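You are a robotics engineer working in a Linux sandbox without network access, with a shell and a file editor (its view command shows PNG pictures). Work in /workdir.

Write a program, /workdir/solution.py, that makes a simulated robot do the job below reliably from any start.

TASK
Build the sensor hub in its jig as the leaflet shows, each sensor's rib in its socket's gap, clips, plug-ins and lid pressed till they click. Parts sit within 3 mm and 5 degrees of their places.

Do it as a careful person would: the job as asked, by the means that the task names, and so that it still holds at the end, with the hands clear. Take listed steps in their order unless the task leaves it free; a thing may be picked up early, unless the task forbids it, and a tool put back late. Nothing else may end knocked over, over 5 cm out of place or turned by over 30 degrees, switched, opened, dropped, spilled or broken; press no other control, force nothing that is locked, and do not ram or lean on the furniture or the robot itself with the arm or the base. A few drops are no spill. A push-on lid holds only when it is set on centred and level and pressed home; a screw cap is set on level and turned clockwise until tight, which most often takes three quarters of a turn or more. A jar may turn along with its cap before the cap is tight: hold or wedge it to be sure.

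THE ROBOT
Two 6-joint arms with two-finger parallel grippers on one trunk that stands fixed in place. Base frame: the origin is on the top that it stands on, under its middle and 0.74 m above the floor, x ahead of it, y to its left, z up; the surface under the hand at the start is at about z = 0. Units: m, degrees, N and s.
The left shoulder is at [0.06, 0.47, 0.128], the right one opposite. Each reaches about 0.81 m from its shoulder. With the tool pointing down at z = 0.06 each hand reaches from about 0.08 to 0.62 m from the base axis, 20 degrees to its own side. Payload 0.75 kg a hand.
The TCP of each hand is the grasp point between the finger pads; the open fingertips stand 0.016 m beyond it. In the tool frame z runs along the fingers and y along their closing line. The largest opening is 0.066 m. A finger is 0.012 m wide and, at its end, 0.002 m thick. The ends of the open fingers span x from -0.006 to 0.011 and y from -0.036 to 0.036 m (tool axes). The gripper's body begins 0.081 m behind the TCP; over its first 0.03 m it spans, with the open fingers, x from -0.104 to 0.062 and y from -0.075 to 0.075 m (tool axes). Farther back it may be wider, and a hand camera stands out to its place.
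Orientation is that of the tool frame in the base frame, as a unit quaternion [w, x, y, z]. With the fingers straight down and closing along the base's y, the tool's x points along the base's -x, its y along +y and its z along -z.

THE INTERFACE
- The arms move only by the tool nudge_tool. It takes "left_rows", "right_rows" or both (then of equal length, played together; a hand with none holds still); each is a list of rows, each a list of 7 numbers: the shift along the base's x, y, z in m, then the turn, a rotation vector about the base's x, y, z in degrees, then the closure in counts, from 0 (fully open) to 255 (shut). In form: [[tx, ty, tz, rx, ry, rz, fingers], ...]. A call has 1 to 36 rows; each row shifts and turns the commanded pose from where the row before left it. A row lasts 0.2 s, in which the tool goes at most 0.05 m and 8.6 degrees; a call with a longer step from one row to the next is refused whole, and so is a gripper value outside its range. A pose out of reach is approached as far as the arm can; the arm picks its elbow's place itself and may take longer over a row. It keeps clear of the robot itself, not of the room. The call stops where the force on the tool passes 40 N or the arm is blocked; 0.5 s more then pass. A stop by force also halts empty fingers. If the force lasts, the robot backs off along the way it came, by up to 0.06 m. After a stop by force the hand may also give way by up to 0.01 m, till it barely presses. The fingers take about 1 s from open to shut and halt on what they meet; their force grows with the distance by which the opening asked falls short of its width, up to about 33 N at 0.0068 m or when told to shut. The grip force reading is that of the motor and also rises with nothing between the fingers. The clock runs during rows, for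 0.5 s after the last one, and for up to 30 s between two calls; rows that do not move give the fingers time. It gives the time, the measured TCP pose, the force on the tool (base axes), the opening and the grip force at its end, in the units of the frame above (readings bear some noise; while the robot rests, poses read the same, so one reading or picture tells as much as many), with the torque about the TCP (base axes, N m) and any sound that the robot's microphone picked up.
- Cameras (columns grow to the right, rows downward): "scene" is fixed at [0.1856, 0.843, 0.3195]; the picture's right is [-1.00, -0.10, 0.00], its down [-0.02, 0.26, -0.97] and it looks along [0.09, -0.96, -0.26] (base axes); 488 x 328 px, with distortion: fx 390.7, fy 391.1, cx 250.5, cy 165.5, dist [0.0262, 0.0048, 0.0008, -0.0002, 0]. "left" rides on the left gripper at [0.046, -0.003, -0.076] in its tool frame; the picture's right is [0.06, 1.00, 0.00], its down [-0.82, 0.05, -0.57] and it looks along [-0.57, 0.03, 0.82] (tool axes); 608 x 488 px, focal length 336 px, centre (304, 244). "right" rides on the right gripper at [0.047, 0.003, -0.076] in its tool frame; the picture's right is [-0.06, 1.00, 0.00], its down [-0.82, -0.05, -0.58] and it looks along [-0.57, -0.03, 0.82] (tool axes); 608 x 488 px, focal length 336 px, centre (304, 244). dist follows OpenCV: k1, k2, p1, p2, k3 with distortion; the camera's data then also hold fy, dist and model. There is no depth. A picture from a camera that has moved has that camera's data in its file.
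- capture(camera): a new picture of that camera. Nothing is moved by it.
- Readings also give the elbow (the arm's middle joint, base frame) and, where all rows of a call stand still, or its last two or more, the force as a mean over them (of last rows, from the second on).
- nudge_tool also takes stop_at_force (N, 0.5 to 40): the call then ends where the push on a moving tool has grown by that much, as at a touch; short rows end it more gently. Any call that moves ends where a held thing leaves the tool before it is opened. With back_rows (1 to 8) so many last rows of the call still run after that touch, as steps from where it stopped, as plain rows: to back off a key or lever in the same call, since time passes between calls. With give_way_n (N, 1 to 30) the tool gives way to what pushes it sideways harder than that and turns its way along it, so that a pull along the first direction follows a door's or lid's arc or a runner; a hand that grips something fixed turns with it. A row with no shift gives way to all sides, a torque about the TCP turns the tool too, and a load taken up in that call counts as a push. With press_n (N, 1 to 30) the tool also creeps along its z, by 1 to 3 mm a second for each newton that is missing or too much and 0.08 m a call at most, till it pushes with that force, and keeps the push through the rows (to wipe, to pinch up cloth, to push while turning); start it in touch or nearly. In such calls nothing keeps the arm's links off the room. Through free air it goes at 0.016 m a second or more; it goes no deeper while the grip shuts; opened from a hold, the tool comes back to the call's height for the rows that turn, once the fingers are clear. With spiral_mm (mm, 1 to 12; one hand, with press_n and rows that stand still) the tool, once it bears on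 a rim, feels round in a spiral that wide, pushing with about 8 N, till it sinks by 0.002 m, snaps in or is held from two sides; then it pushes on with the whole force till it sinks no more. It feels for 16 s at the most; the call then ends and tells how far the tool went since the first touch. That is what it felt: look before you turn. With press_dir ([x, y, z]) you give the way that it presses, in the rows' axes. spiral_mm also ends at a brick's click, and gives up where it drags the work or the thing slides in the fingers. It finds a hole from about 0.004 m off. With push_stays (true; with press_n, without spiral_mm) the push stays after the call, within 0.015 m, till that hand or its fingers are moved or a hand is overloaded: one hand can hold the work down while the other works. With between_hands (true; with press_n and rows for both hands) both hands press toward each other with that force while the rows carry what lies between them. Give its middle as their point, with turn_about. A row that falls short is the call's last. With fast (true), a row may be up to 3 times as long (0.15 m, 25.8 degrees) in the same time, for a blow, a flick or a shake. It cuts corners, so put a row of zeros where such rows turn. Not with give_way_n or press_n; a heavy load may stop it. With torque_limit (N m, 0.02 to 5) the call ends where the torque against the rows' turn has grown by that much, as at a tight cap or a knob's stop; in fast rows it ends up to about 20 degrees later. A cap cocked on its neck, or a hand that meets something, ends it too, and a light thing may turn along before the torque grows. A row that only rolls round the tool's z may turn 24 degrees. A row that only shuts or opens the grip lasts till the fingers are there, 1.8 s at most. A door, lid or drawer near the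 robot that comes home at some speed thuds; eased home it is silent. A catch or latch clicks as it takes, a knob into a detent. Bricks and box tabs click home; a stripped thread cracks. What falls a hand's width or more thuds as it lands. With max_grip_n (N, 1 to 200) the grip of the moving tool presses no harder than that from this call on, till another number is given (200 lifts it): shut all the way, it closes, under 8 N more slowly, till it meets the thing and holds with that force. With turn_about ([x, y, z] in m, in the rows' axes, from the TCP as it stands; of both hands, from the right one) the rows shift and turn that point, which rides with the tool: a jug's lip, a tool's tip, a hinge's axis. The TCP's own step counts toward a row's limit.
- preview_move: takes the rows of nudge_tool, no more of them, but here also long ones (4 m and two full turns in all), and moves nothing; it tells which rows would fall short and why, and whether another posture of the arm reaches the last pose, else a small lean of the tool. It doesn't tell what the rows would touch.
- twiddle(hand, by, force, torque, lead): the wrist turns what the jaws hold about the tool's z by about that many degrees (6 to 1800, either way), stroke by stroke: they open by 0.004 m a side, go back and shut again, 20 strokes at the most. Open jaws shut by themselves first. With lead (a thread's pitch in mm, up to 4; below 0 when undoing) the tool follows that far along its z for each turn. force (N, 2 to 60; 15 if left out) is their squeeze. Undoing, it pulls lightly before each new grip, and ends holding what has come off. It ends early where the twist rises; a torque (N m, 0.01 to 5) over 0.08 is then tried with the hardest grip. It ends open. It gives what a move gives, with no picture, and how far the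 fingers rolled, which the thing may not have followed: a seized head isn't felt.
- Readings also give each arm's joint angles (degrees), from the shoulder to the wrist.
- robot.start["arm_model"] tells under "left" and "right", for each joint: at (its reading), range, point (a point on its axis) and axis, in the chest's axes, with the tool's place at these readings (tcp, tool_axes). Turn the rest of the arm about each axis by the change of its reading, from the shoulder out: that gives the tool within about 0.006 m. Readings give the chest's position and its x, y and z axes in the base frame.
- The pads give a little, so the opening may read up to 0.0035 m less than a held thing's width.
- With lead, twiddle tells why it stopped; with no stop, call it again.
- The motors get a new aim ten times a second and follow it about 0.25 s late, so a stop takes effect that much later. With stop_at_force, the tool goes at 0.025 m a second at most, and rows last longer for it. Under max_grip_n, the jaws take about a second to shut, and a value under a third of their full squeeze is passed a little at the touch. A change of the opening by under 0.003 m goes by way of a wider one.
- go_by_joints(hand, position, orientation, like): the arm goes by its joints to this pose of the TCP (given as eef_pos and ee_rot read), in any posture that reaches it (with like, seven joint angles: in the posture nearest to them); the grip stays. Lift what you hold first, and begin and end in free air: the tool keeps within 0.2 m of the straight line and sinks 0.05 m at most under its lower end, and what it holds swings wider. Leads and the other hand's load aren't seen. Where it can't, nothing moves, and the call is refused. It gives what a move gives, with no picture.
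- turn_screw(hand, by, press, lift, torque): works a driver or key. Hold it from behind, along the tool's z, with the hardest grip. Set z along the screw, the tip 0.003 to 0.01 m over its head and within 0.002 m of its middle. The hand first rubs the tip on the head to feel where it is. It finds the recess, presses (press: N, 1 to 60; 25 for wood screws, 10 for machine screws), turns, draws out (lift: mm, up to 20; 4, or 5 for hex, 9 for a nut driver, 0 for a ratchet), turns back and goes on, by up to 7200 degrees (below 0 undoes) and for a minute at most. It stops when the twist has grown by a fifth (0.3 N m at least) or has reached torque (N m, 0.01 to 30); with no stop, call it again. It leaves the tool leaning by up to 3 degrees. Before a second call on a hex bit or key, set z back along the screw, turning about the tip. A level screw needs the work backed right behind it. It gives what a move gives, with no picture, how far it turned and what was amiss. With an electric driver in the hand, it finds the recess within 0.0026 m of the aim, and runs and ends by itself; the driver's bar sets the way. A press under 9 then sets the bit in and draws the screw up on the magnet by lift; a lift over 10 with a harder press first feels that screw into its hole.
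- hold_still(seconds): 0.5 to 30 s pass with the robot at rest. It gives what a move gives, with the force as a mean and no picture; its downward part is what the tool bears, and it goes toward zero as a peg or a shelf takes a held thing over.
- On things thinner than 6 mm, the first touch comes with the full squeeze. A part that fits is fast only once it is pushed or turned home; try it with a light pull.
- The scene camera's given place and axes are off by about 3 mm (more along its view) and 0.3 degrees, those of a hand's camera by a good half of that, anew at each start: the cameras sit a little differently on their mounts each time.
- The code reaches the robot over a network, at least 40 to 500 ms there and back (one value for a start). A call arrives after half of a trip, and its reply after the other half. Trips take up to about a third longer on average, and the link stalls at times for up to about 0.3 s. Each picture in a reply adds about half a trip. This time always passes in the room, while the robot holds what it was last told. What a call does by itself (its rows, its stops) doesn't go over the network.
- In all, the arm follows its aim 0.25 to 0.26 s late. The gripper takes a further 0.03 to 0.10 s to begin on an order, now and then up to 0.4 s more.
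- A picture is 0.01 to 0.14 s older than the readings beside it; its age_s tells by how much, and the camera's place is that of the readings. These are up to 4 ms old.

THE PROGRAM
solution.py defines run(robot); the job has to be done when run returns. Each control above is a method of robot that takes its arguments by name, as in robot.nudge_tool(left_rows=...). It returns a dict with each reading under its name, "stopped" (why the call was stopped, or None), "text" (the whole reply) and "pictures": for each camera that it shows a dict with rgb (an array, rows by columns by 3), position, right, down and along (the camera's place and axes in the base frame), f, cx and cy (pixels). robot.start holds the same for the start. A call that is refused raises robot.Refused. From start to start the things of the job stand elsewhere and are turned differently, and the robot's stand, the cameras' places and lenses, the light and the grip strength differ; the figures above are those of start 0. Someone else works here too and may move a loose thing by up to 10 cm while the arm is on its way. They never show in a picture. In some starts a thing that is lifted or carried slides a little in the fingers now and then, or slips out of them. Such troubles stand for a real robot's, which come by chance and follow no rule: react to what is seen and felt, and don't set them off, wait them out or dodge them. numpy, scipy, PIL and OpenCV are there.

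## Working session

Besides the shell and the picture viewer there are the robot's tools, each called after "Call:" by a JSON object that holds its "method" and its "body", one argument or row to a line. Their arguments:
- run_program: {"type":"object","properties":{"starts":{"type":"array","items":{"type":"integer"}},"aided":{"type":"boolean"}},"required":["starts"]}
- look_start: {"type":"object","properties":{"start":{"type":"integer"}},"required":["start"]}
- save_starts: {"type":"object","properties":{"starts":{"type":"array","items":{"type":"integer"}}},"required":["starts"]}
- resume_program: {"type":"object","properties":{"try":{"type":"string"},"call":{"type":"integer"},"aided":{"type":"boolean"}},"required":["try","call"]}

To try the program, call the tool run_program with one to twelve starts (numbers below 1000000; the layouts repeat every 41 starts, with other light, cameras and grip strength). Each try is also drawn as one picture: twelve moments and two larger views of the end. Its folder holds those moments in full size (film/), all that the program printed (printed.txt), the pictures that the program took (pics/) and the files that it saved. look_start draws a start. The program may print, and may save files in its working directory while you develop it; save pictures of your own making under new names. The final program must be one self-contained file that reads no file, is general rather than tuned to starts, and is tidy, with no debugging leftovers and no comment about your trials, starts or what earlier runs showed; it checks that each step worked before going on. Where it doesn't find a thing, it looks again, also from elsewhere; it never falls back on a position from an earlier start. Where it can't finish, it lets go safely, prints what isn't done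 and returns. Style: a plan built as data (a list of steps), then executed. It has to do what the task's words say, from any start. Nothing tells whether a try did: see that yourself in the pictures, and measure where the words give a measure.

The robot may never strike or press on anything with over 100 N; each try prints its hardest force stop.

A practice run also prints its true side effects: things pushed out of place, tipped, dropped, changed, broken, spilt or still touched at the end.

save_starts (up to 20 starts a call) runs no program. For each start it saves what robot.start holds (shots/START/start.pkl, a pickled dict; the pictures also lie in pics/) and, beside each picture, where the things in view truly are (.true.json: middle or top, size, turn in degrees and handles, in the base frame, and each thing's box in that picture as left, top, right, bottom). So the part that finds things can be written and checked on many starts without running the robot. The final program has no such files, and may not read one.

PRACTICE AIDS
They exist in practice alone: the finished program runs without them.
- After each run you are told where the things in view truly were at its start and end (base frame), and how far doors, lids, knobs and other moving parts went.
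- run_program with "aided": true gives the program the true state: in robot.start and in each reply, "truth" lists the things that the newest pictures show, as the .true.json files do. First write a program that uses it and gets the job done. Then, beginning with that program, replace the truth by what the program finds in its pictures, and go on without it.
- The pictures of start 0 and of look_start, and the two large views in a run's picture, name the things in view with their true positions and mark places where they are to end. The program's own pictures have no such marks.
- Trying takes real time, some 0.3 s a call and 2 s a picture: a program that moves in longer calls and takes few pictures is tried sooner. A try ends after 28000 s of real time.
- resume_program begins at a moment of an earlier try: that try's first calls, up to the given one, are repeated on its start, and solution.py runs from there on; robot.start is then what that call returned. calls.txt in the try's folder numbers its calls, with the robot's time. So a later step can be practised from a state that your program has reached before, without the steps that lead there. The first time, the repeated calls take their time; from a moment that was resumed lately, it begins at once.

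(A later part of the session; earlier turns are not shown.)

```bash
cd /workdir && cat src/30_view.py src/40_arm.py
```

```text
# ---------------------------------------------------------------------------- pictures

# Rows: brightness, red against blue, green against magenta.  Hue counts for more, as shadows spare it.
TONES = np.array([[1 / 3, 1 / 3, 1 / 3], [0.9, 0, -0.9], [-0.5, 1, -0.5]], np.float32)
BENCH_TONE = TONES @ np.log(PAINT['bench'])


def camera_pose(picture):
    u, _, v = np.linalg.svd(np.c_[picture['right'], picture['down'], picture['along']])
    return frame(picture['position'], u @ v)


class View:
    """A hand camera's picture, taken at the joint angles q, with the best known pose of that camera."""

    def __init__(self, picture, arm, q, opening):
        self.picture, self.arm, self.q, self.opening = picture, arm, q, opening
        self.rgb = picture['rgb']
        self.f = picture['f']
        self.centre = np.array([picture['cx'], picture['cy']]) - 0.5
        self.refresh()

    def refresh(self):
        """Takes over what is now known of the arm; clear marks the pixels that no finger hides."""
        self.tool = self.arm.pose_at(self.q)
        self.pose = self.tool @ self.arm.mount
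        hidden = np.ones(self.rgb.shape[:2], np.uint8)
        hidden[1:-1, 1:-1] = 0
        for solid in finger_solids(self.opening) + knuckle_solids(self.opening):
            pixels = self.project(carry(self.tool, solid.corners))
            cv2.fillConvexPoly(hidden, cv2.convexHull(np.round(pixels).astype(np.int32)), 1)
        self.clear = 1 - cv2.dilate(hidden, np.ones((5, 5), np.uint8))

    @property
    @functools.lru_cache(10)
    def smooth(self):
        return cv2.GaussianBlur(self.rgb.astype(np.float32), (0, 0), 0.7) + 8

    @property
    def eye(self):
        return self.pose[:3, 3]

    def project(self, points):
        local = (points - self.eye) @ self.pose[:3, :3]
        return self.f * local[..., :2] / np.maximum(local[..., 2:], 0.012) + self.centre

    def rays(self, pixels):
        flat = (np.asarray(pixels, float) - self.centre) / self.f
        return unit(np.concatenate([flat, np.ones_like(flat[..., :1])], -1)) @ self.pose[:3, :3].T

    def on_level(self, pixels, z):
        rays = self.rays(pixels)
        return self.eye + rays * (z - self.eye[2]) / np.minimum(rays[..., 2:], -1e-3)

    def shows(self, pixels):
        h, w = self.clear.shape
        u, v = np.clip(np.round(pixels), 0, (w - 1, h - 1)).astype(int).T
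        return self.clear[v, u].T > 0

    def tones(self, blur):
        return cv2.transform(cv2.log(cv2.GaussianBlur(self.smooth, (0, 0), blur)), TONES)

    def share(self, shape, T):
        """How much of the shape lies in the clear part of the picture."""
        return self.shows(self.project(carry(T, shape.probes))).mean()


def cast_rays(things, eye, rays):
    """How far each ray runs till it meets one of the things, and the tone and the normal's rise there."""
    depth = np.full(len(rays), np.inf)
    tone, rise = np.tile(BENCH_TONE, (len(rays), 1)), np.ones(len(rays))
    for thing in things:
        shape, T = thing.shape, thing.pose
        to = carry(T, shape.middle) - eye
        near = np.flatnonzero((rays @ to) ** 2 >= to @ to - shape.radius ** 2)
        if len(near):
            d, face = shape.trace(carry(inverse(T), eye), rays[near] @ T[:3, :3])
            nearer = d < depth[near]
            hit, face = near[nearer], face[nearer]
            depth[hit], tone[hit], rise[hit] = d[nearer], shape.shades(T[2, :3])[face] @ TONES.T, shape.normals[face] @ T[2, :3]
    return depth, tone, rise


def sample(image, pixels):
    """The image at an n x m array of pixel positions."""
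    return cv2.remap(image, np.ascontiguousarray(pixels, np.float32), None, cv2.INTER_LINEAR,
                     borderMode=cv2.BORDER_REPLICATE)


class Edges:
    """The edges that a shape at about the pose T shows in one view."""

    def __init__(self, view, shape, T, pitch, scene=(), whole=False):
        self.view = view
        outline = shape.outline(carry(inverse(T), view.eye), pitch / view.f, 1.3 / view.f)
        points = carry(T, outline.points)
        rays = unit(points - view.eye)
        keep = view.shows(view.project(points)) | whole
        keep[keep] = cast_rays(scene, view.eye, rays[keep])[0] > norm(points[keep] - view.eye) - 1.5 * MM
        self.outline = Outline(*(column[keep] for column in outline))
        self.across = unit(np.cross(rays[keep], self.outline.tangents @ T[:3, :3].T))
        self.sides = (shape.shades(T[2, :3]) @ TONES.T)[self.outline.faces]
        point, side = np.nonzero(self.outline.faces < 0)
        beside = unit(rays[keep][point] + (2 * side[:, None] - 1) * self.across[point] * 1.3 / view.f)
        self.sides[point, side] = cast_rays(scene, view.eye, beside)[1]
        self.contrast = unit(self.sides[:, 1] - self.sides[:, 0])

    def __len__(self):
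        return len(self.contrast)

    def project(self, T):
        """Pixels, and unit normals in the picture, of the edge points."""
        points = carry(T, self.outline.points)
        pixels = self.view.project(points)
        along = unit(self.view.project(points + 1e-4 * self.outline.tangents @ T[:3, :3].T) - pixels)
        return pixels, along[:, ::-1] * (-1, 1)

    def match(self, T, reach):
        """Finds the likeliest picture edge within reach pixels of each model edge point."""
        pixels, self.normals = self.project(T)
        steps = np.arange(-np.ceil(reach) - 2, np.ceil(reach) + 2.1)
        line = pixels[:, None] + steps[:, None] * self.normals[:, None]
        along = (self.normals[:, ::-1] * (1, -1))[:, None]
        profile = sum(sample(self.view.smooth, line + k * along) for k in (-1.5, 0, 1.5))
        slope = ((profile[:, 2:] - profile[:, :-2]) / (2 * profile.mean(1, keepdims=True))) @ TONES.T
        agreed = np.einsum('ntc,nc->nt', slope, self.contrast)
        strength = 0.5 * (norm(slope) + agreed)
        before, here, after = strength[:, :-2], strength[:, 1:-1], strength[:, 2:]
        steps = steps[2:-2]
        merit = np.where((here > before) & (here >= after), np.sqrt(np.abs(here)), 0) * np.exp(-(steps / reach) ** 2)
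        pick = np.arange(len(pixels)), merit.argmax(1)
        a, b, c = before[pick], here[pick], after[pick]
        offset = steps[pick[1]] + np.clip(0.5 * (a - c) / np.minimum(a - 2 * b + c, -1e-9), -0.5, 0.5)
        self.found = pixels + offset[:, None] * self.normals
        self.seen = self.view.shows(pixels) & self.view.shows(self.found)
        self.weight = np.clip((b - 0.008) / 0.03, 0, 1) * (merit[pick] > 0) * self.seen

    def misses(self, T):
        """Pixels from each model edge to its match, and their derivative by a twist of T."""
        R = self.view.pose[:3, :3]
        arms = self.outline.points @ T[:3, :3].T
        local = (arms + T[:3, 3] - self.view.eye) @ R
        flat = local[:, :2] / local[:, 2:]
        miss = ((self.found - self.view.centre - self.view.f * flat) * self.normals).sum(1)
        push = np.c_[self.normals, -(self.normals * flat).sum(1)] @ R.T * (self.view.f / local[:, 2:])
        return miss, np.c_[push, np.cross(arms, push)]


class Fit(namedtuple('Fit', 'pose score count information')):
    """score is the share of the count of edge points that the pictures bear out."""

    @property
    def merit(self):
        return self.count * (self.score - 0.45)


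def fit(views, shape, T, doubt, reaches=(6, 3, 2), pitch=4, prior=None, scene=(), axes=np.eye(3)):
    """Refines the pose T of a shape on the edges of the views; doubt is the prior's spread in the given axes."""
    prior = T if prior is None else prior
    stiffness = np.kron(np.eye(2), axes) / doubt ** 2 @ np.kron(np.eye(2), axes.T)
    information, score, count = np.zeros((6, 6)), 0.0, 0
    for reach in reaches:
        sets = [e for e in (Edges(view, shape, T, pitch, scene) for view in views) if len(e) > 5]
        if not sets:
            return Fit(T, 0.0, 0, np.zeros((6, 6)))
        for _ in range(2):
            for edges in sets:
                edges.match(T, reach)
            trust = np.concatenate([edges.weight for edges in sets])
            for scale in (0.6, 0.4, 0.3):
                miss, slope = (np.concatenate(x) for x in zip(*(edges.misses(T) for edges in sets)))
                weight = trust / (1 + (miss / (scale * reach)) ** 2) ** 2
                information = (slope.T * weight) @ slope
                pull = slope.T @ (weight * miss) + stiffness @ twist_between(T, prior)
                T = nudged(T, np.linalg.solve(information + stiffness, pull))
        count = sum(edges.seen.sum() for edges in sets)
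        score = (trust * np.exp(-0.5 * miss ** 2)).sum() / max(count, 1)
    return Fit(T, score, count, information)


def search(views, shape, guesses, radius, step, points=120, scene=()):
    """Slides each guessed pose over the bench, up to radius each way: (score, pose) for each, best first."""
    steps = np.arange(-round(radius / step), round(radius / step) + 1) * step
    shifts = np.stack(np.meshgrid(steps, steps, 0), -1).reshape(-1, 3)
    agreed, seen = np.zeros((2, len(guesses), len(shifts)))
    for view in views:
        distance = norm(carry(guesses[0], shape.middle) - view.eye)
        blur = max(1.2, view.f * step / distance)
        tones = np.dstack([view.tones(0.6 * blur), view.clear])
        R = view.pose[:3, :3]
        moves = (shifts @ R).astype(np.float32)
        for k, T in enumerate(guesses):
            edges = Edges(view, shape, T, max(2.0, 10 * view.f * shape.radius / distance / points), scene, whole=True)
            if not len(edges):
                continue
            some = slice(None, None, 1 + len(edges) // (2 * points))
            sides = []
            for side in (-0.7, 0.7):
                beside = carry(T, edges.outline.points[some]) + side * blur * distance / view.f * edges.across[some]
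                local = ((beside - view.eye) @ R).astype(np.float32)[:, None] + moves
                flat = local[..., :2] / np.maximum(local[..., 2:], 0.01)
                sides.append(sample(tones, flat * view.f + view.centre.astype(np.float32)))
            clear = sides[0][..., 3] * sides[1][..., 3]
            match = ((sides[1] - sides[0])[..., :3] @ edges.contrast[some, :, None].astype(np.float32))[..., 0]
            agreed[k] += (clear * match / (np.abs(match) + 0.15)).mean(0)
            seen[k] += clear.mean(0)
    scores = agreed / (seen + 0.3)
    return sorted(((s.max(), shifted(T, shifts[s.argmax()])) for s, T in zip(scores, guesses)), key=lambda r: -r[0])
# ---------------------------------------------------------------------------- arms

UPPER_ARM, FOREARM, HAND = 0.30594, 0.30, 0.1997
JOINT_ZEROS = np.array([0, 11.21, -11.18, 0, 0, 0]) * DEG
JOINT_RANGE = np.array([(-170, -60, 12, -150, 12, -168), (170, 79, 150, 150, 120, 168)]) * DEG
SLACK = np.array([0.16, 0.75, 0.26, 0.12, 0.04, 0.2]) * DEG   # how far a joint trails its aim, by friction
STIFFNESS = np.array([43.0, 265, 227, 78, 37, 10.4])            # N m per radian

# How far the readings may be off: joint zeros, sag under weight, the tool's frame and the stand's.
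ERROR_SPREAD = np.r_[np.full(6, 3 * DEG), np.full(6, 0.7 * DEG), spread(3, 3, 1, 1), spread(3, 3, 1, 1)]


class Setback(Exception):
    """Something didn't go as it should; the step is begun anew."""


class Arm:
    """One arm with its gripper and camera.  Poses are best guesses of the truth; joint angles are as read."""

    def __init__(self, robot, side):
        self.robot, self.side = robot, side
        self.shoulder = np.add(robot.start['arm_model'][side]['point'][1], robot.start['chest position'])
        self.inward = -np.sign(self.shoulder[1])
        self.signs = np.array([self.inward, 1, 1, self.inward, 1, self.inward])
        self.set_error(np.zeros(len(ERROR_SPREAD)))
        self.clicks = 0                        # catches heard to take, less those heard to let go
        self.read(robot.start)
        self.aim = self.q
        self.closure = 0.0
        self.held, self.hold = None, None      # the part in the fingers and its pose in the tool's frame
        self.given_mount = inverse(self.chain(self.q)[2]) @ camera_pose(robot.start['pictures'][side])
        self.mount = self.given_mount

    def set_error(self, error):
        self.error = error
        self.tool_error = nudged(np.eye(4), error[12:18])
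        self.stand_error = nudged(frame(self.shoulder), error[18:]) @ frame(-self.shoulder)

    def listen(self, reply):
        sounds = ' '.join(line for line in reply['text'].splitlines() if line.startswith('heard'))
        self.clicks += sounds.count('snap') + sounds.count('click') - sounds.count('pop')

    def read(self, reply):
        """Takes in a reply.  The joint angles come rounded, so they are refined by the tool's pose."""
        self.reply = reply
        self.listen(reply)
        self.opening = reply[self.side + '_opening']
        self.force = np.array(reply[self.side + '_ft_force'])  #dev
        q = self.signs * np.delete(reply[self.side + '_joint angles'], 2) * DEG + JOINT_ZEROS
        tool = frame(reply[self.side + '_eef_pos'], Rotation.from_quat(np.roll(reply[self.side + '_ee_rot'], -1)).as_matrix())
        J, weight = self.jacobian(q), np.repeat([100, 0.3], 3)
        self.q = q + np.linalg.solve(J.T * weight @ J + np.eye(6), J.T * weight @ twist_between(self.chain(q)[2], tool))

    def chain(self, q):
        """A point on each joint's axis, those axes, and the tool's pose."""
        upper = rot_z(q[0]) @ rot_y(q[1])
        fore = upper @ rot_y(q[2]) @ rot_z(q[3])
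        tool = fore @ rot_y(q[4]) @ rot_z(q[5])
        elbow = self.shoulder + UPPER_ARM * upper[:, 2]
        wrist = elbow + FOREARM * fore[:, 2]
        return (np.array([self.shoulder, self.shoulder, elbow, wrist, wrist, wrist]),
                np.array([UP, upper[:, 1], upper[:, 1], fore[:, 2], fore[:, 1], tool[:, 2]]),
                frame(wrist + HAND * tool[:, 2], tool))

    def jacobian(self, q):
        pivots, axes, tool = self.chain(q)
        return np.r_[np.cross(axes, tool[:3, 3] - pivots).T, axes.T]

    def weight(self, q):
        """The torque of the arm's own weight about each joint."""
        pivots, axes, tool = self.chain(q)
        links = [(7.8, pivots[1:3].mean(0), 1), (7.4, pivots[2:4].mean(0), 2), (7.8, carry(tool, (-0.005, 0, -0.12)), 5)]
        levers = sum(newtons * (middle - pivots) * (np.arange(6) <= last)[:, None] for newtons, middle, last in links)
        return axes[:, 1] * levers[:, 0] - axes[:, 0] * levers[:, 1]

    def bend(self, q):
        return self.error[:6] + self.error[6:12] * self.weight(q)

    def pose_at(self, q):
        return self.stand_error @ self.chain(q + self.bend(q))[2] @ self.tool_error

    @property
    def pose(self):
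        return self.pose_at(self.q)

    def error_slopes(self, q):
        """The tool's twist for each entry of the error."""
        J, T, zero = self.jacobian(q + self.bend(q)), self.pose_at(q), np.zeros((3, 3))
        return np.c_[J, J * self.weight(q), np.block([[T[:3, :3], zero], [zero, T[:3, :3]]]),
                     lever(T[:3, 3] - self.shoulder)]

    def joints_for(self, T):
        """The joint angles for a tool pose, and whether they reach it; if not, they come near."""
        T = inverse(self.stand_error) @ T @ inverse(self.tool_error)
        wrist = T[:3, 3] - HAND * T[:3, 2] - self.shoulder
        elbow = np.arccos(np.clip((wrist @ wrist - UPPER_ARM ** 2 - FOREARM ** 2) / (2 * UPPER_ARM * FOREARM), -1, 1))
        stretched = elbow < JOINT_RANGE[0, 2]
        elbow = max(elbow, JOINT_RANGE[0, 2])
        lift = (np.arctan2(norm(wrist[:2]), wrist[2])
                - np.arctan2(FOREARM * np.sin(elbow), UPPER_ARM + FOREARM * np.cos(elbow)))
        M = (rot_z(heading(wrist)) @ rot_y(lift + elbow)).T @ T[:3, :3]
        true = np.array([heading(wrist), lift, elbow, heading(M[:, 2]), tilt_of(M), np.arctan2(M[2, 1], -M[2, 0])])
        q = true - self.bend(true - self.bend(true))
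        q[5] = wrap(q[5])
        within = np.clip(q, *JOINT_RANGE)
        return within, not stretched and (within == q).all()

    def rows(self, aims, split=True):
        rows, last = [], self.chain(self.aim)[2]
        for q in aims:
            T = self.chain(q)[2]
            step = twist_between(last, T)
            n = 1 + split * int(max(norm(step[:3]) / 0.045, norm(step[3:]) / (8.4 * DEG)))
            rows += [np.r_[step[:3] / n, step[3:] / n / DEG, self.closure].tolist()] * n
            last = T
        return rows

    def send(self, aims):
        """Leads the joints' aim through these angles; tells whether that ran to its end."""
        rows = self.rows(aims)
        self.aim = aims[-1]
        for first in range(0, len(rows), 36):
            self.read(self.robot.nudge_tool(**{self.side + '_rows': rows[first:first + 36]}))
            trace_move(self, rows)  #dev
            if self.reply['stopped']:
                self.aim = self.q
                return False
        return True

    def follow(self, path, rest=1):
        """Goes through these joint angles, leading each joint by its slack; gives where it should end."""
        aims, aim, last = [], self.aim, self.q
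        for q in path:
            moving = np.abs(q - last) > 0.02 * DEG
            aim = np.where(moving, q + np.sign(q - last) * SLACK, aim)
            last = np.where(moving, q, last)
            aims.append(aim)
        if not self.send(aims + [aim] * rest):
            raise Setback(self.reply['stopped'])
        return last

    def glide(self, path, rest=1):
        """Follows a path in free air.  The motors scatter, so a small miss counts only partly as an error of the aim."""
        end = self.follow(path, rest)
        self.aim = self.aim + self.q - end - 0.6 * np.clip(self.q - end, -0.25 * DEG, 0.25 * DEG)

    def allows(self, T, opening):
        """Whether the robot, which keeps clear of its own feet and mast, lets the hand come down to the pose T."""
        if norm((T[:3, 3] - self.shoulder)[:2]) > 0.28 and norm(T[:2, 3]) > 0.22:
            return True
        if abs(self.opening - opening) > 4 * MM:
            self.open_to(opening)
        path = self.swing(self.q, self.joints_for(raised(T, 0.15))[0])
        rows = self.rows(path[::-2][::-1] + [self.joints_for(T)[0] + SLACK * (0, 1, 1.5, 0, 0, 0)], split=False)
        text = self.robot.preview_move(**{self.side + '_rows': rows})['text']
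        trace_preview(text, len(rows))  #dev
        short = re.search(r'fall short: ([^(]*)', text)
        return not short or str(len(rows)) not in re.findall(r'\d+', short[1])

    def line(self, A, B, step=0.012):
        """Joint angles along the straight way between two tool poses."""
        twist = twist_between(A, B)
        n = int(norm(twist[:3]) / step + norm(twist[3:]) / (6 * DEG)) + 1
        return [self.joints_for(nudged(A, twist * (k + 1) / n))[0] for k in range(n)]

    def swing(self, start, end):
        """Joint angles between two postures, with the tool's height changing evenly."""
        A, B = self.pose_at(start), self.pose_at(end)
        n = int(max(norm(B[:3, 3] - A[:3, 3]) / 0.025, norm(end - start) / (8 * DEG))) + 1
        path = []
        for t in np.arange(1, n) / n:
            T = self.pose_at(start + t * (end - start))
            T[2, 3] = A[2, 3] + t * (B[2, 3] - A[2, 3])
            path.append(self.joints_for(T)[0])
        return path + [end]

    def miss(self, T, point=FINGERTIP):
        """How far a point of the tool is from where it would be at the pose T."""
        return carry(T, point) - carry(self.pose, point)

    def go(self, T, step=0.012):
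        self.glide(self.line(self.pose, T, step))

    def inch(self, T, point, rows=2):
        """A short path to the pose T.  The heavy joints aren't stirred for a trifle: the wrist puts the point right."""
        step = self.joints_for(T)[0] - self.q
        trifle = np.where(step * (self.aim - self.q) < 0, 0.25, 0.08) * DEG
        idle = (np.abs(step) < trifle) & (np.arange(6) < 3)
        J = (lever(T[:3, :3] @ point) @ self.jacobian(self.q + self.bend(self.q)))[[0, 1, 5]]
        step[3:] += np.linalg.solve(J[:, 3:], J[:, idle] @ step[idle])
        return np.linspace(self.q, self.q + step * ~idle, rows + 1)[1:]

    def home_in(self, T, within, point=FINGERTIP, tries=4):
        """Inches to the pose T till a point of the tool is that near to it sideways, and about as high."""
        for _ in range(tries):
            miss = self.miss(T, point)
            trace('   miss', miss / MM, twist_between(self.pose, T)[3:] / DEG)  #dev
            if norm(miss[:2]) < within and abs(miss[2]) < 2 * MM and angle_between(self.pose, T) < DEG:
                return
            self.glide(self.inch(T, point))

    def lower(self, T, point=FINGERTIP):
        """Comes down slowly to the pose T, making good any sideways miss first; it may touch on the way."""
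        drop = -self.miss(T, point)[2]
        self.follow([self.inch(raised(T, above), point)[-1] for above in np.arange(0, max(drop - MM, MM), 2.5 * MM)[::-1]])

    def bear(self, newtons, point=FINGERTIP):
        """Pushes down with about that force at a point of the tool, where it touches, by straining the joints' springs."""
        levers = -(lever(self.pose[:3, :3] @ point) @ self.jacobian(self.q + self.bend(self.q)))[2]
        aim = self.q + newtons * levers / STIFFNESS + SLACK * np.clip(levers / 0.1, -1, 1) * min(newtons, 1)
        return self.send([*np.linspace(self.aim, aim, 4)[1:], aim])

    def body(self, q, opening):
        """Points on the hand, the forearm and what is held, and the room that each of them needs."""
        T, pivots = self.pose_at(q), self.chain(q + self.bend(q))[0]
        load = carry(T @ self.hold, self.held.shape.probes) if self.held else np.empty((0, 3))
        return (np.r_[carry(T, HAND_POINTS + opening * HAND_SLIDES), np.linspace(*pivots[2:4], 6), load],
                np.r_[HAND_ROOM, np.full(6, 0.04), np.zeros(len(load))])

    def open_to(self, width):
        self.closure = float(np.clip(255 * (1 - width / WIDEST), 0, 255))
        self.send([self.aim] * 2)

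    def look(self):
        reply = self.robot.capture(camera=self.side)
        self.listen(reply)
        view = View(reply['pictures'][self.side], self, self.q, self.opening)
        trace_view(view, reply)  #dev
        return view

    def find_fingers(self, views):
        """Learns how the camera sits on the hand from the outline of the open fingers in these views."""
        still = np.percentile([view.rgb for view in views], 60, axis=0)
        view = View(dict(views[0].picture, rgb=still), self, self.q, WIDEST)
        view.pose = self.given_mount
        view.clear[:] = 0
        view.clear[100:300, 40:-40] = 1
        fingers = Shape(finger_solids(views[0].opening), creases=False)
        found = fit([view], fingers, np.eye(4), spread(1.6, 1.6, 0.2, 0.2), (20, 14, 8, 4, 2, 2), 3)
        trace('fingers', found.score, twist_between(np.eye(4), found.pose) / spread(1, 1, 1, 1))  #dev
        self.mount = inverse(found.pose) @ self.given_mount
```

```bash
cd /workdir && cat src/50_bench.py src/55_calibrate.py src/60_find.py
```

```text
# ---------------------------------------------------------------------------- the bench

class Thing:
    """Something on the bench, in a hand or in the hub."""

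    def __init__(self, name, pose):
        self.name, self.shape, self.pose = name, SHAPES[name], pose

    @property
    def middle(self):
        return carry(self.pose, self.shape.middle)

    def distance(self, points, room=0.0, limit=0.05):
        """The least distance, up to the limit, to any of these points with that much room round each."""
        local = carry(inverse(self.pose), np.atleast_2d(points))
        room = np.broadcast_to(room, len(local))
        near = np.maximum(local - self.shape.high, self.shape.low - local).max(1) - room < limit
        return min(limit, (self.shape.distance(local[near]) - room[near]).min()) if near.any() else limit


def clearance(things, points, needs, limit):
    """How far, up to the limit, these points keep from the bench and the things, beyond what each needs."""
    gaps = (cdist([thing.middle for thing in things], points) - needs).min(1)
    near = [thing for thing, gap in zip(things, gaps) if gap < thing.shape.radius + limit]
    return min([(points[:, 2] - needs).min(), limit] + [thing.distance(points, needs, limit) for thing in near])


def outlook(arm, bearing, radius, height, spin, lean):
    """A tool pose by its bearing from the shoulder, the camera's turn from there, and the lean that way."""
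    bearing, spin = arm.inward * bearing * DEG, arm.inward * spin * DEG
    place = np.r_[arm.shoulder[:2], height] + radius * rot_z(bearing)[:, 0]
    return frame(place, rot_z(bearing + spin) @ rot_y(-lean * DEG) @ DOWNWARD)


WORK_MIDDLE = (0.25, 0, 0)
LANDMARKS = ('jig', 'board', 'lid', 'tray')
BENCH_X, BENCH_Y = (-0.24, 0.78), (-0.59, 0.59)
# ---------------------------------------------------------------------------- calibration

Sighting = namedtuple('Sighting', 'view thing in_tool whiten')


def sighting(view, thing, found):
    """What a fit in one view says of a thing's pose in the tool's frame, and how firmly."""
    arm_doubt = lever(found.pose[:3, 3] - view.tool[:3, 3]) * spread(0.3, 0.3, 0.07, 0.07)
    doubt = np.linalg.inv(found.information / 4 + np.diag(spread(50, 50, 20, 20) ** -2)) + arm_doubt @ arm_doubt.T
    return Sighting(view, thing, inverse(view.tool) @ found.pose, np.linalg.inv(np.linalg.cholesky(doubt)))


def adjust(arms, sightings, rounds=4):
    """Finds the arms' errors, and the poses of the things lying flat on the bench, that agree with the sightings."""
    things = list(dict.fromkeys(s.thing for s in sightings))
    sizes = [len(ERROR_SPREAD)] * len(arms) + [6] * len(things)
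    columns = {key: slice(end - size, end) for key, size, end in zip(arms + things, sizes, np.cumsum(sizes))}
    stiffness = np.concatenate([ERROR_SPREAD] * len(arms) + [spread(300, 0.2, 0.05, 90)] * len(things)) ** -2
    for _ in range(rounds):
        level = [twist_between(t.pose, frame(t.pose[:3, 3] * (1, 1, 0), rot_z(heading(t.pose[:, 0])))) for t in things]
        normal, pull = np.diag(stiffness), stiffness * np.concatenate([-arm.error for arm in arms] + level)
        for s in sightings:
            arm = s.view.arm
            tool = arm.pose_at(s.view.q)
            slopes = np.zeros((6, len(pull)))
            slopes[:, columns[arm]] = s.whiten @ lever(s.thing.pose[:3, 3] - tool[:3, 3]) @ arm.error_slopes(s.view.q)
            slopes[:, columns[s.thing]] = -s.whiten
            miss = s.whiten @ twist_between(tool @ s.in_tool, s.thing.pose)
            weight = 1 / np.sqrt(1 + miss @ miss / 10)
            normal += weight * slopes.T @ slopes
            pull += weight * slopes.T @ miss
        step = np.linalg.solve(normal, pull)
        for arm in arms:
            arm.set_error(arm.error + step[columns[arm]])
        for thing in things:
            thing.pose = nudged(thing.pose, step[columns[thing]])


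def spot(view, shape, T, radius, turns):
    """The best fit of a large shape in one view whose pose is only roughly known."""
    starts = search([view], shape, [turned(T, turn * DEG) for turn in turns], radius, 5 * MM)[:2]
    fits = [fit([view], shape, start, spread(20, 15, 5, 5), (12, 8, 5, 3, 2), 5) for _, start in starts]
    return max(fits, key=lambda found: found.score)


def find_jig(arms, views):
    """The jig and its sightings, by which the arms are calibrated as they come in."""
    jig = Thing('jig', frame(WORK_MIDDLE))
    share = lambda view: view.share(jig.shape, jig.pose)
    fits = [spot(view, jig.shape, jig.pose, 0.13, range(0, 180, 6)) for view in sorted(views, key=share)[-4:]]
    best = max(fits, key=lambda found: found.score)
    trace('jig first', [round(f.score, 2) for f in fits])  #dev
    if best.score < 0.4:
        return None, []
    jig.pose, sightings = best.pose, []
    for view in sorted(views, key=share, reverse=True):
        view.refresh()
        if share(view) > 0.3:
            found = spot(view, jig.shape, jig.pose, 0.06, (-8, -4, 0, 4, 8))
            trace('jig', view.id, share(view), found.score, twist_between(jig.pose, found.pose) / spread(1, 1, 1, 1))  #dev
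            if found.score > 0.42:
                sightings.append(sighting(view, jig, found))
                adjust(arms, sightings)
    for view in views:
        view.refresh()
    studs = Shape([solid for solid in jig.shape.solids if solid.paint == 'brass'])
    jig.pose = max((jig.pose, turned(jig.pose, np.pi)),
                   key=lambda T: search([s.view for s in sightings], studs, [T], MM, MM)[0][0])
    return jig, sightings


def recalibrate(arms, views, things, reaches):
    """Fits the large things in each view by itself, and adjusts the arms to all those sightings."""
    sightings = []
    for view, thing in itertools.product(views, things):
        if thing.name in LANDMARKS and view.share(thing.shape, thing.pose) > 0.25 and norm(thing.middle - view.eye) < 0.55:
            found = fit([view], thing.shape, thing.pose, spread(10, 10, 3, 3), reaches,
                        scene=[other for other in things if other is not thing])
            if found.score > 0.45:
                sightings.append(sighting(view, thing, found))
    adjust(arms, sightings, 6)
    for view in views:
        view.refresh()
    return sightings
# ---------------------------------------------------------------------------- finding things

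def grid(pitch, z, xs=BENCH_X, ys=BENCH_Y):
    return np.stack(np.meshgrid(np.arange(*xs, pitch), np.arange(*ys, pitch), z, indexing='ij'), -1)[:, :, 0]


def heights(things, points):
    """The height of the topmost surface at each point of the bench."""
    eye = np.add(WORK_MIDDLE, 100 * UP)
    rays = unit(np.reshape(points, (-1, 3)) - eye)
    return np.maximum(eye[2] + rays[:, 2] * cast_rays(things, eye, rays)[0], 0).reshape(np.shape(points)[:-1])


def middling(layers, weights):
    """The weighted median of a stack of layers."""
    order = layers.argsort(0)
    total = np.take_along_axis(np.broadcast_to(weights, layers.shape), order, 0).cumsum(0)
    middle = np.take_along_axis(order, (total >= total[-1] / 2).argmax(0)[None], 0)
    return np.take_along_axis(layers, middle, 0)[0]


def colour_cast(views):
    """How the tones in one camera's views differ from those of the paints, judged by the bare bench."""
    points = grid(0.01, 0, (0.05, 0.5), (-0.45, 0.45)).reshape(1, -1, 3)
    tones = np.concatenate([sample(v.tones(2), v.project(points))[v.shows(v.project(points))] for v in views])
    return np.median(tones[tones[:, 1] < np.median(tones[:, 1])], 0) - BENCH_TONE


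def from_above(views, points):
    """The tones that the views agree on at a level grid of points."""
    layers, weights = [np.broadcast_to(BENCH_TONE, points.shape)], [np.full(points.shape[:2], 0.01)]
    for view in views:
        pixels = view.project(points)
        layers.append(sample(view.tones(1.5), pixels) - view.arm.cast)
        weights.append(view.shows(pixels) / norm(points - view.eye) ** 2)
    return middling(np.array(layers, np.float32), np.array(weights, np.float32)[..., None])


def find_large(views, name, level, count=1, scene=(), where=lambda points: True, pitch=4 * MM):
    """Finds things by matching their look from above, at the height of level, and then fitting their edges."""
    shape = SHAPES[name]
    reach = pitch * round(shape.radius / pitch + 3)
    points = grid(pitch, level)
    bench = from_above(views, points)
    bench[cv2.dilate(heights(scene, points), np.ones((3, 3))) > 0] = BENCH_TONE
    bench = cv2.copyMakeBorder(bench, *[round(reach / pitch)] * 4, cv2.BORDER_CONSTANT, value=BENCH_TONE.tolist())
    patch = grid(pitch, level, *[(-reach, reach + pitch / 2)] * 2)
    yaws = np.arange(0, 360 / KINDS[name].turns, 6) * DEG
    likeness = []
    for yaw in yaws:
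        look = cast_rays([Thing(name, frame(R=rot_z(yaw)))], 10 * UP, unit(patch.reshape(-1, 3) - 10 * UP))[1]
        look = cv2.GaussianBlur(look.reshape(patch.shape).astype(np.float32), (0, 0), 0.7)
        likeness.append(cv2.matchTemplate(bench, look, cv2.TM_CCOEFF_NORMED))
    best, fits = np.max(likeness, 0) * where(points), []
    for _ in range(count + 2):
        cell = np.unravel_index(best.argmax(), best.shape)
        best[norm(points - points[cell]) < 0.6 * shape.radius] = -1
        T = frame(points[cell] * (1, 1, 0), rot_z(yaws[np.argmax([layer[cell] for layer in likeness])]))
        chosen = best_views(views, shape, T, 8)
        flips = range(0, 360, 180 * KINDS[name].turns)
        guesses = [turned(T, (turn + flip) * DEG) for turn in range(-12, 13, 4) for flip in flips]
        T = search(chosen, shape, guesses, shape.radius / 3, shape.radius / 24)[0][1]
        T = search(chosen, shape, [turned(T, turn * DEG) for turn in range(-3, 4)], shape.radius / 10, 3 * MM)[0][1]
        fits.append(fit(chosen, shape, T, spread(15, 0.5, 0.1, 5), (8, 5, 3, 2), 6, scene=scene))
    fits.sort(key=lambda found: -found.score)
    trace(name, [round(float(f.score), 2) for f in fits])  #dev
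    return [Thing(name, found.pose) for found in fits[:count] if found.score > 0.3]


def best_views(views, shape, T, count):
    worth = [view.share(shape, T) / norm(carry(T, shape.middle) - view.eye) for view in views]
    return [views[k] for k in np.argsort(worth)[::-1][:count] if worth[k] > 0]


def oddness(view, things):
    """At half size: how much each pixel differs from the level surface that it should show, and where that can be told."""
    tones = view.tones(1.0)[::2, ::2]
    size = tones.shape[:2]
    rays = view.rays(np.stack(np.meshgrid(*(2 * np.arange(n) for n in size[::-1])), -1))
    usable = (view.clear[::2, ::2] > 0) & (rays[..., 2] < -0.5)
    _, tone, rise = cast_rays(things, view.eye, rays[usable])
    surface = np.zeros(size, np.float32)
    surface[usable] = np.where(rise > 0.95, np.round(tone[:, 0], 2), 0)
    odd, valid = np.zeros((*size, 3), np.float32), np.zeros(size, np.float32)
    scale = view.f / 2 / view.eye[2]
    window = (2 * int(0.012 * scale) + 1,) * 2
    mean = lambda image: cv2.blur(cv2.blur(image, window), window)
    for value, count in zip(*np.unique(surface[surface != 0], return_counts=True)):
        if count > (0.03 * scale) ** 2:
            weight = inside = cv2.erode((surface == value).astype(np.float32), np.ones((3, 3)))
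            for _ in range(3):
                off = tones - mean(tones * weight[..., None]) / (mean(weight) + 1e-6)[..., None]
                weight = inside / (1 + (off * off).sum(2) / 0.01)
            odd += off * inside[..., None]
            valid += inside
    strength = np.minimum(norm(odd * np.float32([0.6, 1, 1])), 0.6)
    blur = lambda image: cv2.GaussianBlur(image, (0, 0), 0.003 * scale)
    return blur(strength) / np.maximum(blur(valid), 0.6), blur(valid)


def odd_spots(views, things, least, pitch=3 * MM):
    """Places, oddest first, where the views agree that there is something besides the known things."""
    points = grid(pitch, 0)
    points[..., 2] = heights(things, points) + 6 * MM
    layers, weights = [np.zeros(points.shape[:2])], [np.full(points.shape[:2], 1.0)]
    for view in views:
        odd, valid = sample(np.dstack(oddness(view, things)), view.project(points) / 2).transpose(2, 0, 1)
        layers.append(odd)
        weights.append((valid > 0.45) / norm(points - view.eye) ** 3)
    odd = cv2.GaussianBlur(middling(np.array(layers, np.float32), np.array(weights, np.float32)), (0, 0), 1.2)
    xx, yy, xy = (cv2.Sobel(odd, -1, *order) for order in ((2, 0), (0, 2), (1, 1)))
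    roundness = -(xx + yy) / 2 - np.hypot((xx - yy) / 2, xy)
    peaks = (roundness >= cv2.dilate(roundness, np.ones((7, 7)))) & (roundness > least) & (odd > 0.04)
    return points[peaks][np.argsort(-roundness[peaks])] - 6 * MM * UP


def resting(shape, R, place):
    """The pose of a shape that is turned by R and lies on the point place."""
    corners = shape.corners @ R.T
    middle = (corners.min(0) + corners.max(0)) / 2
    return frame(place - np.r_[middle[:2], corners[:, 2].min()], R)


def rest_poses(name, place, rest, step=15):
    """The poses of a part that lies in one way at a place, however it is turned."""
    R = rot_y(rest[1] * DEG) @ rot_x(rest[0] * DEG)
    yaws = np.arange(0, 360 / (KINDS[name].turns if abs(R[2, 2]) > 0.99 else 1), step) * DEG
    return [resting(SHAPES[name], rot_z(yaw) @ R, place) for yaw in yaws]


def painted(views, place, name):
    """The area near a place that has the main colour of that kind of part, in the view that shows most."""
    paint = (TONES @ SHAPES[name].colours[0])[1:]
    points = grid(MM, 8 * MM, *[(-0.012, 0.0125)] * 2) + place
    areas = [0]
    for view in views:
        pixels = view.project(points)
        tones = np.log(sample(view.smooth, pixels)) @ TONES.T - view.arm.cast
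        hue = tones[..., 1:]
        if norm(paint) > 0.2:
            like = (unit(hue) @ unit(paint) > 0.92) & (norm(hue) > 0.3 + max(0, BENCH_TONE[1:] @ unit(paint)))
        else:
            like = (norm(hue) < 0.17) & (tones[..., 0] > BENCH_TONE[0] - 0.6)
        areas.append((like & view.shows(pixels)).sum())
    return max(areas) * MM ** 2


def identify(views, name, place, scene, radius=12 * MM, enough=0.8):
    """The best fit of one kind of part lying somehow near a place; a score of enough ends the search."""
    shape, fits = SHAPES[name], []
    scene = [thing for thing in scene if thing.distance(place) < 0.04]
    ground = [thing for thing in scene if thing.name == 'tray']
    for rest in KINDS[name].rests:
        starts = []
        for _, T in search(views, shape, rest_poses(name, place, rest), radius, 1.5 * MM, 50, ground):
            if len(starts) < 4 and all(angle_between(T, other) > 55 * DEG for other in starts):
                starts.append(T)
        doubt = spread(4, 1, 1 if abs(starts[0][2, 2]) > 0.99 else 6, 10)
        fits += [fit(views, shape, T, doubt, (5, 3, 2), 2.5, scene=scene) for T in starts]
        best = max(fits, key=lambda found: found.merit)
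        if best.score > enough:
            break
    return best


def views_of(views, place, things, count):
    """The nearest views that have a clear sight of a place."""
    probes = place + np.array([(0, 0, 12), (9, 0, 6), (-9, 0, 6), (0, 9, 6), (0, -9, 6)]) * MM
    worth = []
    for view in views:
        shown = view.shows(view.project(probes))
        if shown.any():
            shown &= cast_rays(things, view.eye, unit(probes - view.eye))[0] > norm(probes - view.eye) - 15 * MM
        worth.append(shown.mean() ** 3 / norm(place - view.eye))
    return [views[k] for k in np.argsort(worth)[::-1][:count] if worth[k] > 0.2]


def find_small(views, things, wanted, where, least=0.015, most=45):
    """As many small parts of each kind as are wanted, at most, besides the known things and at places that pass where."""
    finds = []
    for place in list(filter(where, odd_spots(views, things, least)))[:most]:
        scene = things + [thing for thing, _ in finds]
        if any(thing.distance(place + 4 * MM * UP) < 4 * MM for thing in scene if thing.name in SMALL):
            continue
        chosen = views_of(views, place, scene, 7)
        names = [name for name in SMALL if sum(t.name == name and score > 0.75 for t, score in finds) < wanted[name]]
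        fits = {name: identify(chosen[:4], name, place, scene) for name in names if painted(chosen, place, name) > 25 * MM ** 2}
        if 'clip' in fits and 'spacer' in fits and norm(fits['clip'].pose[:2, 3] - fits['spacer'].pose[:2, 3]) < 8 * MM:
            del fits['spacer']
        name = max(fits, key=lambda n: fits[n].merit, default=None)
        trace('  spot', (place / MM).round(), len(chosen), {n: round(float(f.score), 2) for n, f in fits.items()})  #dev
        if name and fits[name].score > 0.55 and fits[name].count > 15:
            thing = Thing(name, fits[name].pose)
            inside = carry(thing.pose, 0.7 * thing.shape.probes + 0.3 * thing.shape.middle)
            if all(other.distance(inside) > -1 * MM for other in scene):
                finds.append((thing, fits[name].score))
                trace_fit(chosen[:1], name, thing.pose, fits[name].score, 'found')  #dev
    finds.sort(key=lambda entry: -entry[1])
    return [thing for name in SMALL for thing in [t for t, _ in finds if t.name == name][:wanted[name]]]


def settled(name, T, things):
    """The pose T made exact where the part plainly lies flat on the bench or a tray; a round part has its x level."""
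    shape, R = SHAPES[name], T[:3, :3]
    middle = carry(T, shape.middle)
    if KINDS[name].turns > 2 and abs(R[2, 2]) < 0.99:
        R = R @ rot_z(heading(R[2]) - np.pi / 2)
    ups = [(rot_y(b * DEG) @ rot_x(a * DEG) @ P[:3, :3])[2] for a, b in KINDS[name].rests or [(0, 0)] for P in alike(name, np.eye(4))]
    up = R @ max(ups, key=lambda v: v @ R[2])
    if up[2] > np.cos(5 * DEG):
        R = from_rotvec(np.cross(up, UP)) @ R
    T = frame(middle - R @ shape.middle, R)
    above = carry(T, shape.corners)[:, 2].min() - heights([thing for thing in things if thing.name == 'tray'], middle)
    return raised(T, -above) if abs(above) < 2 * MM else T
```

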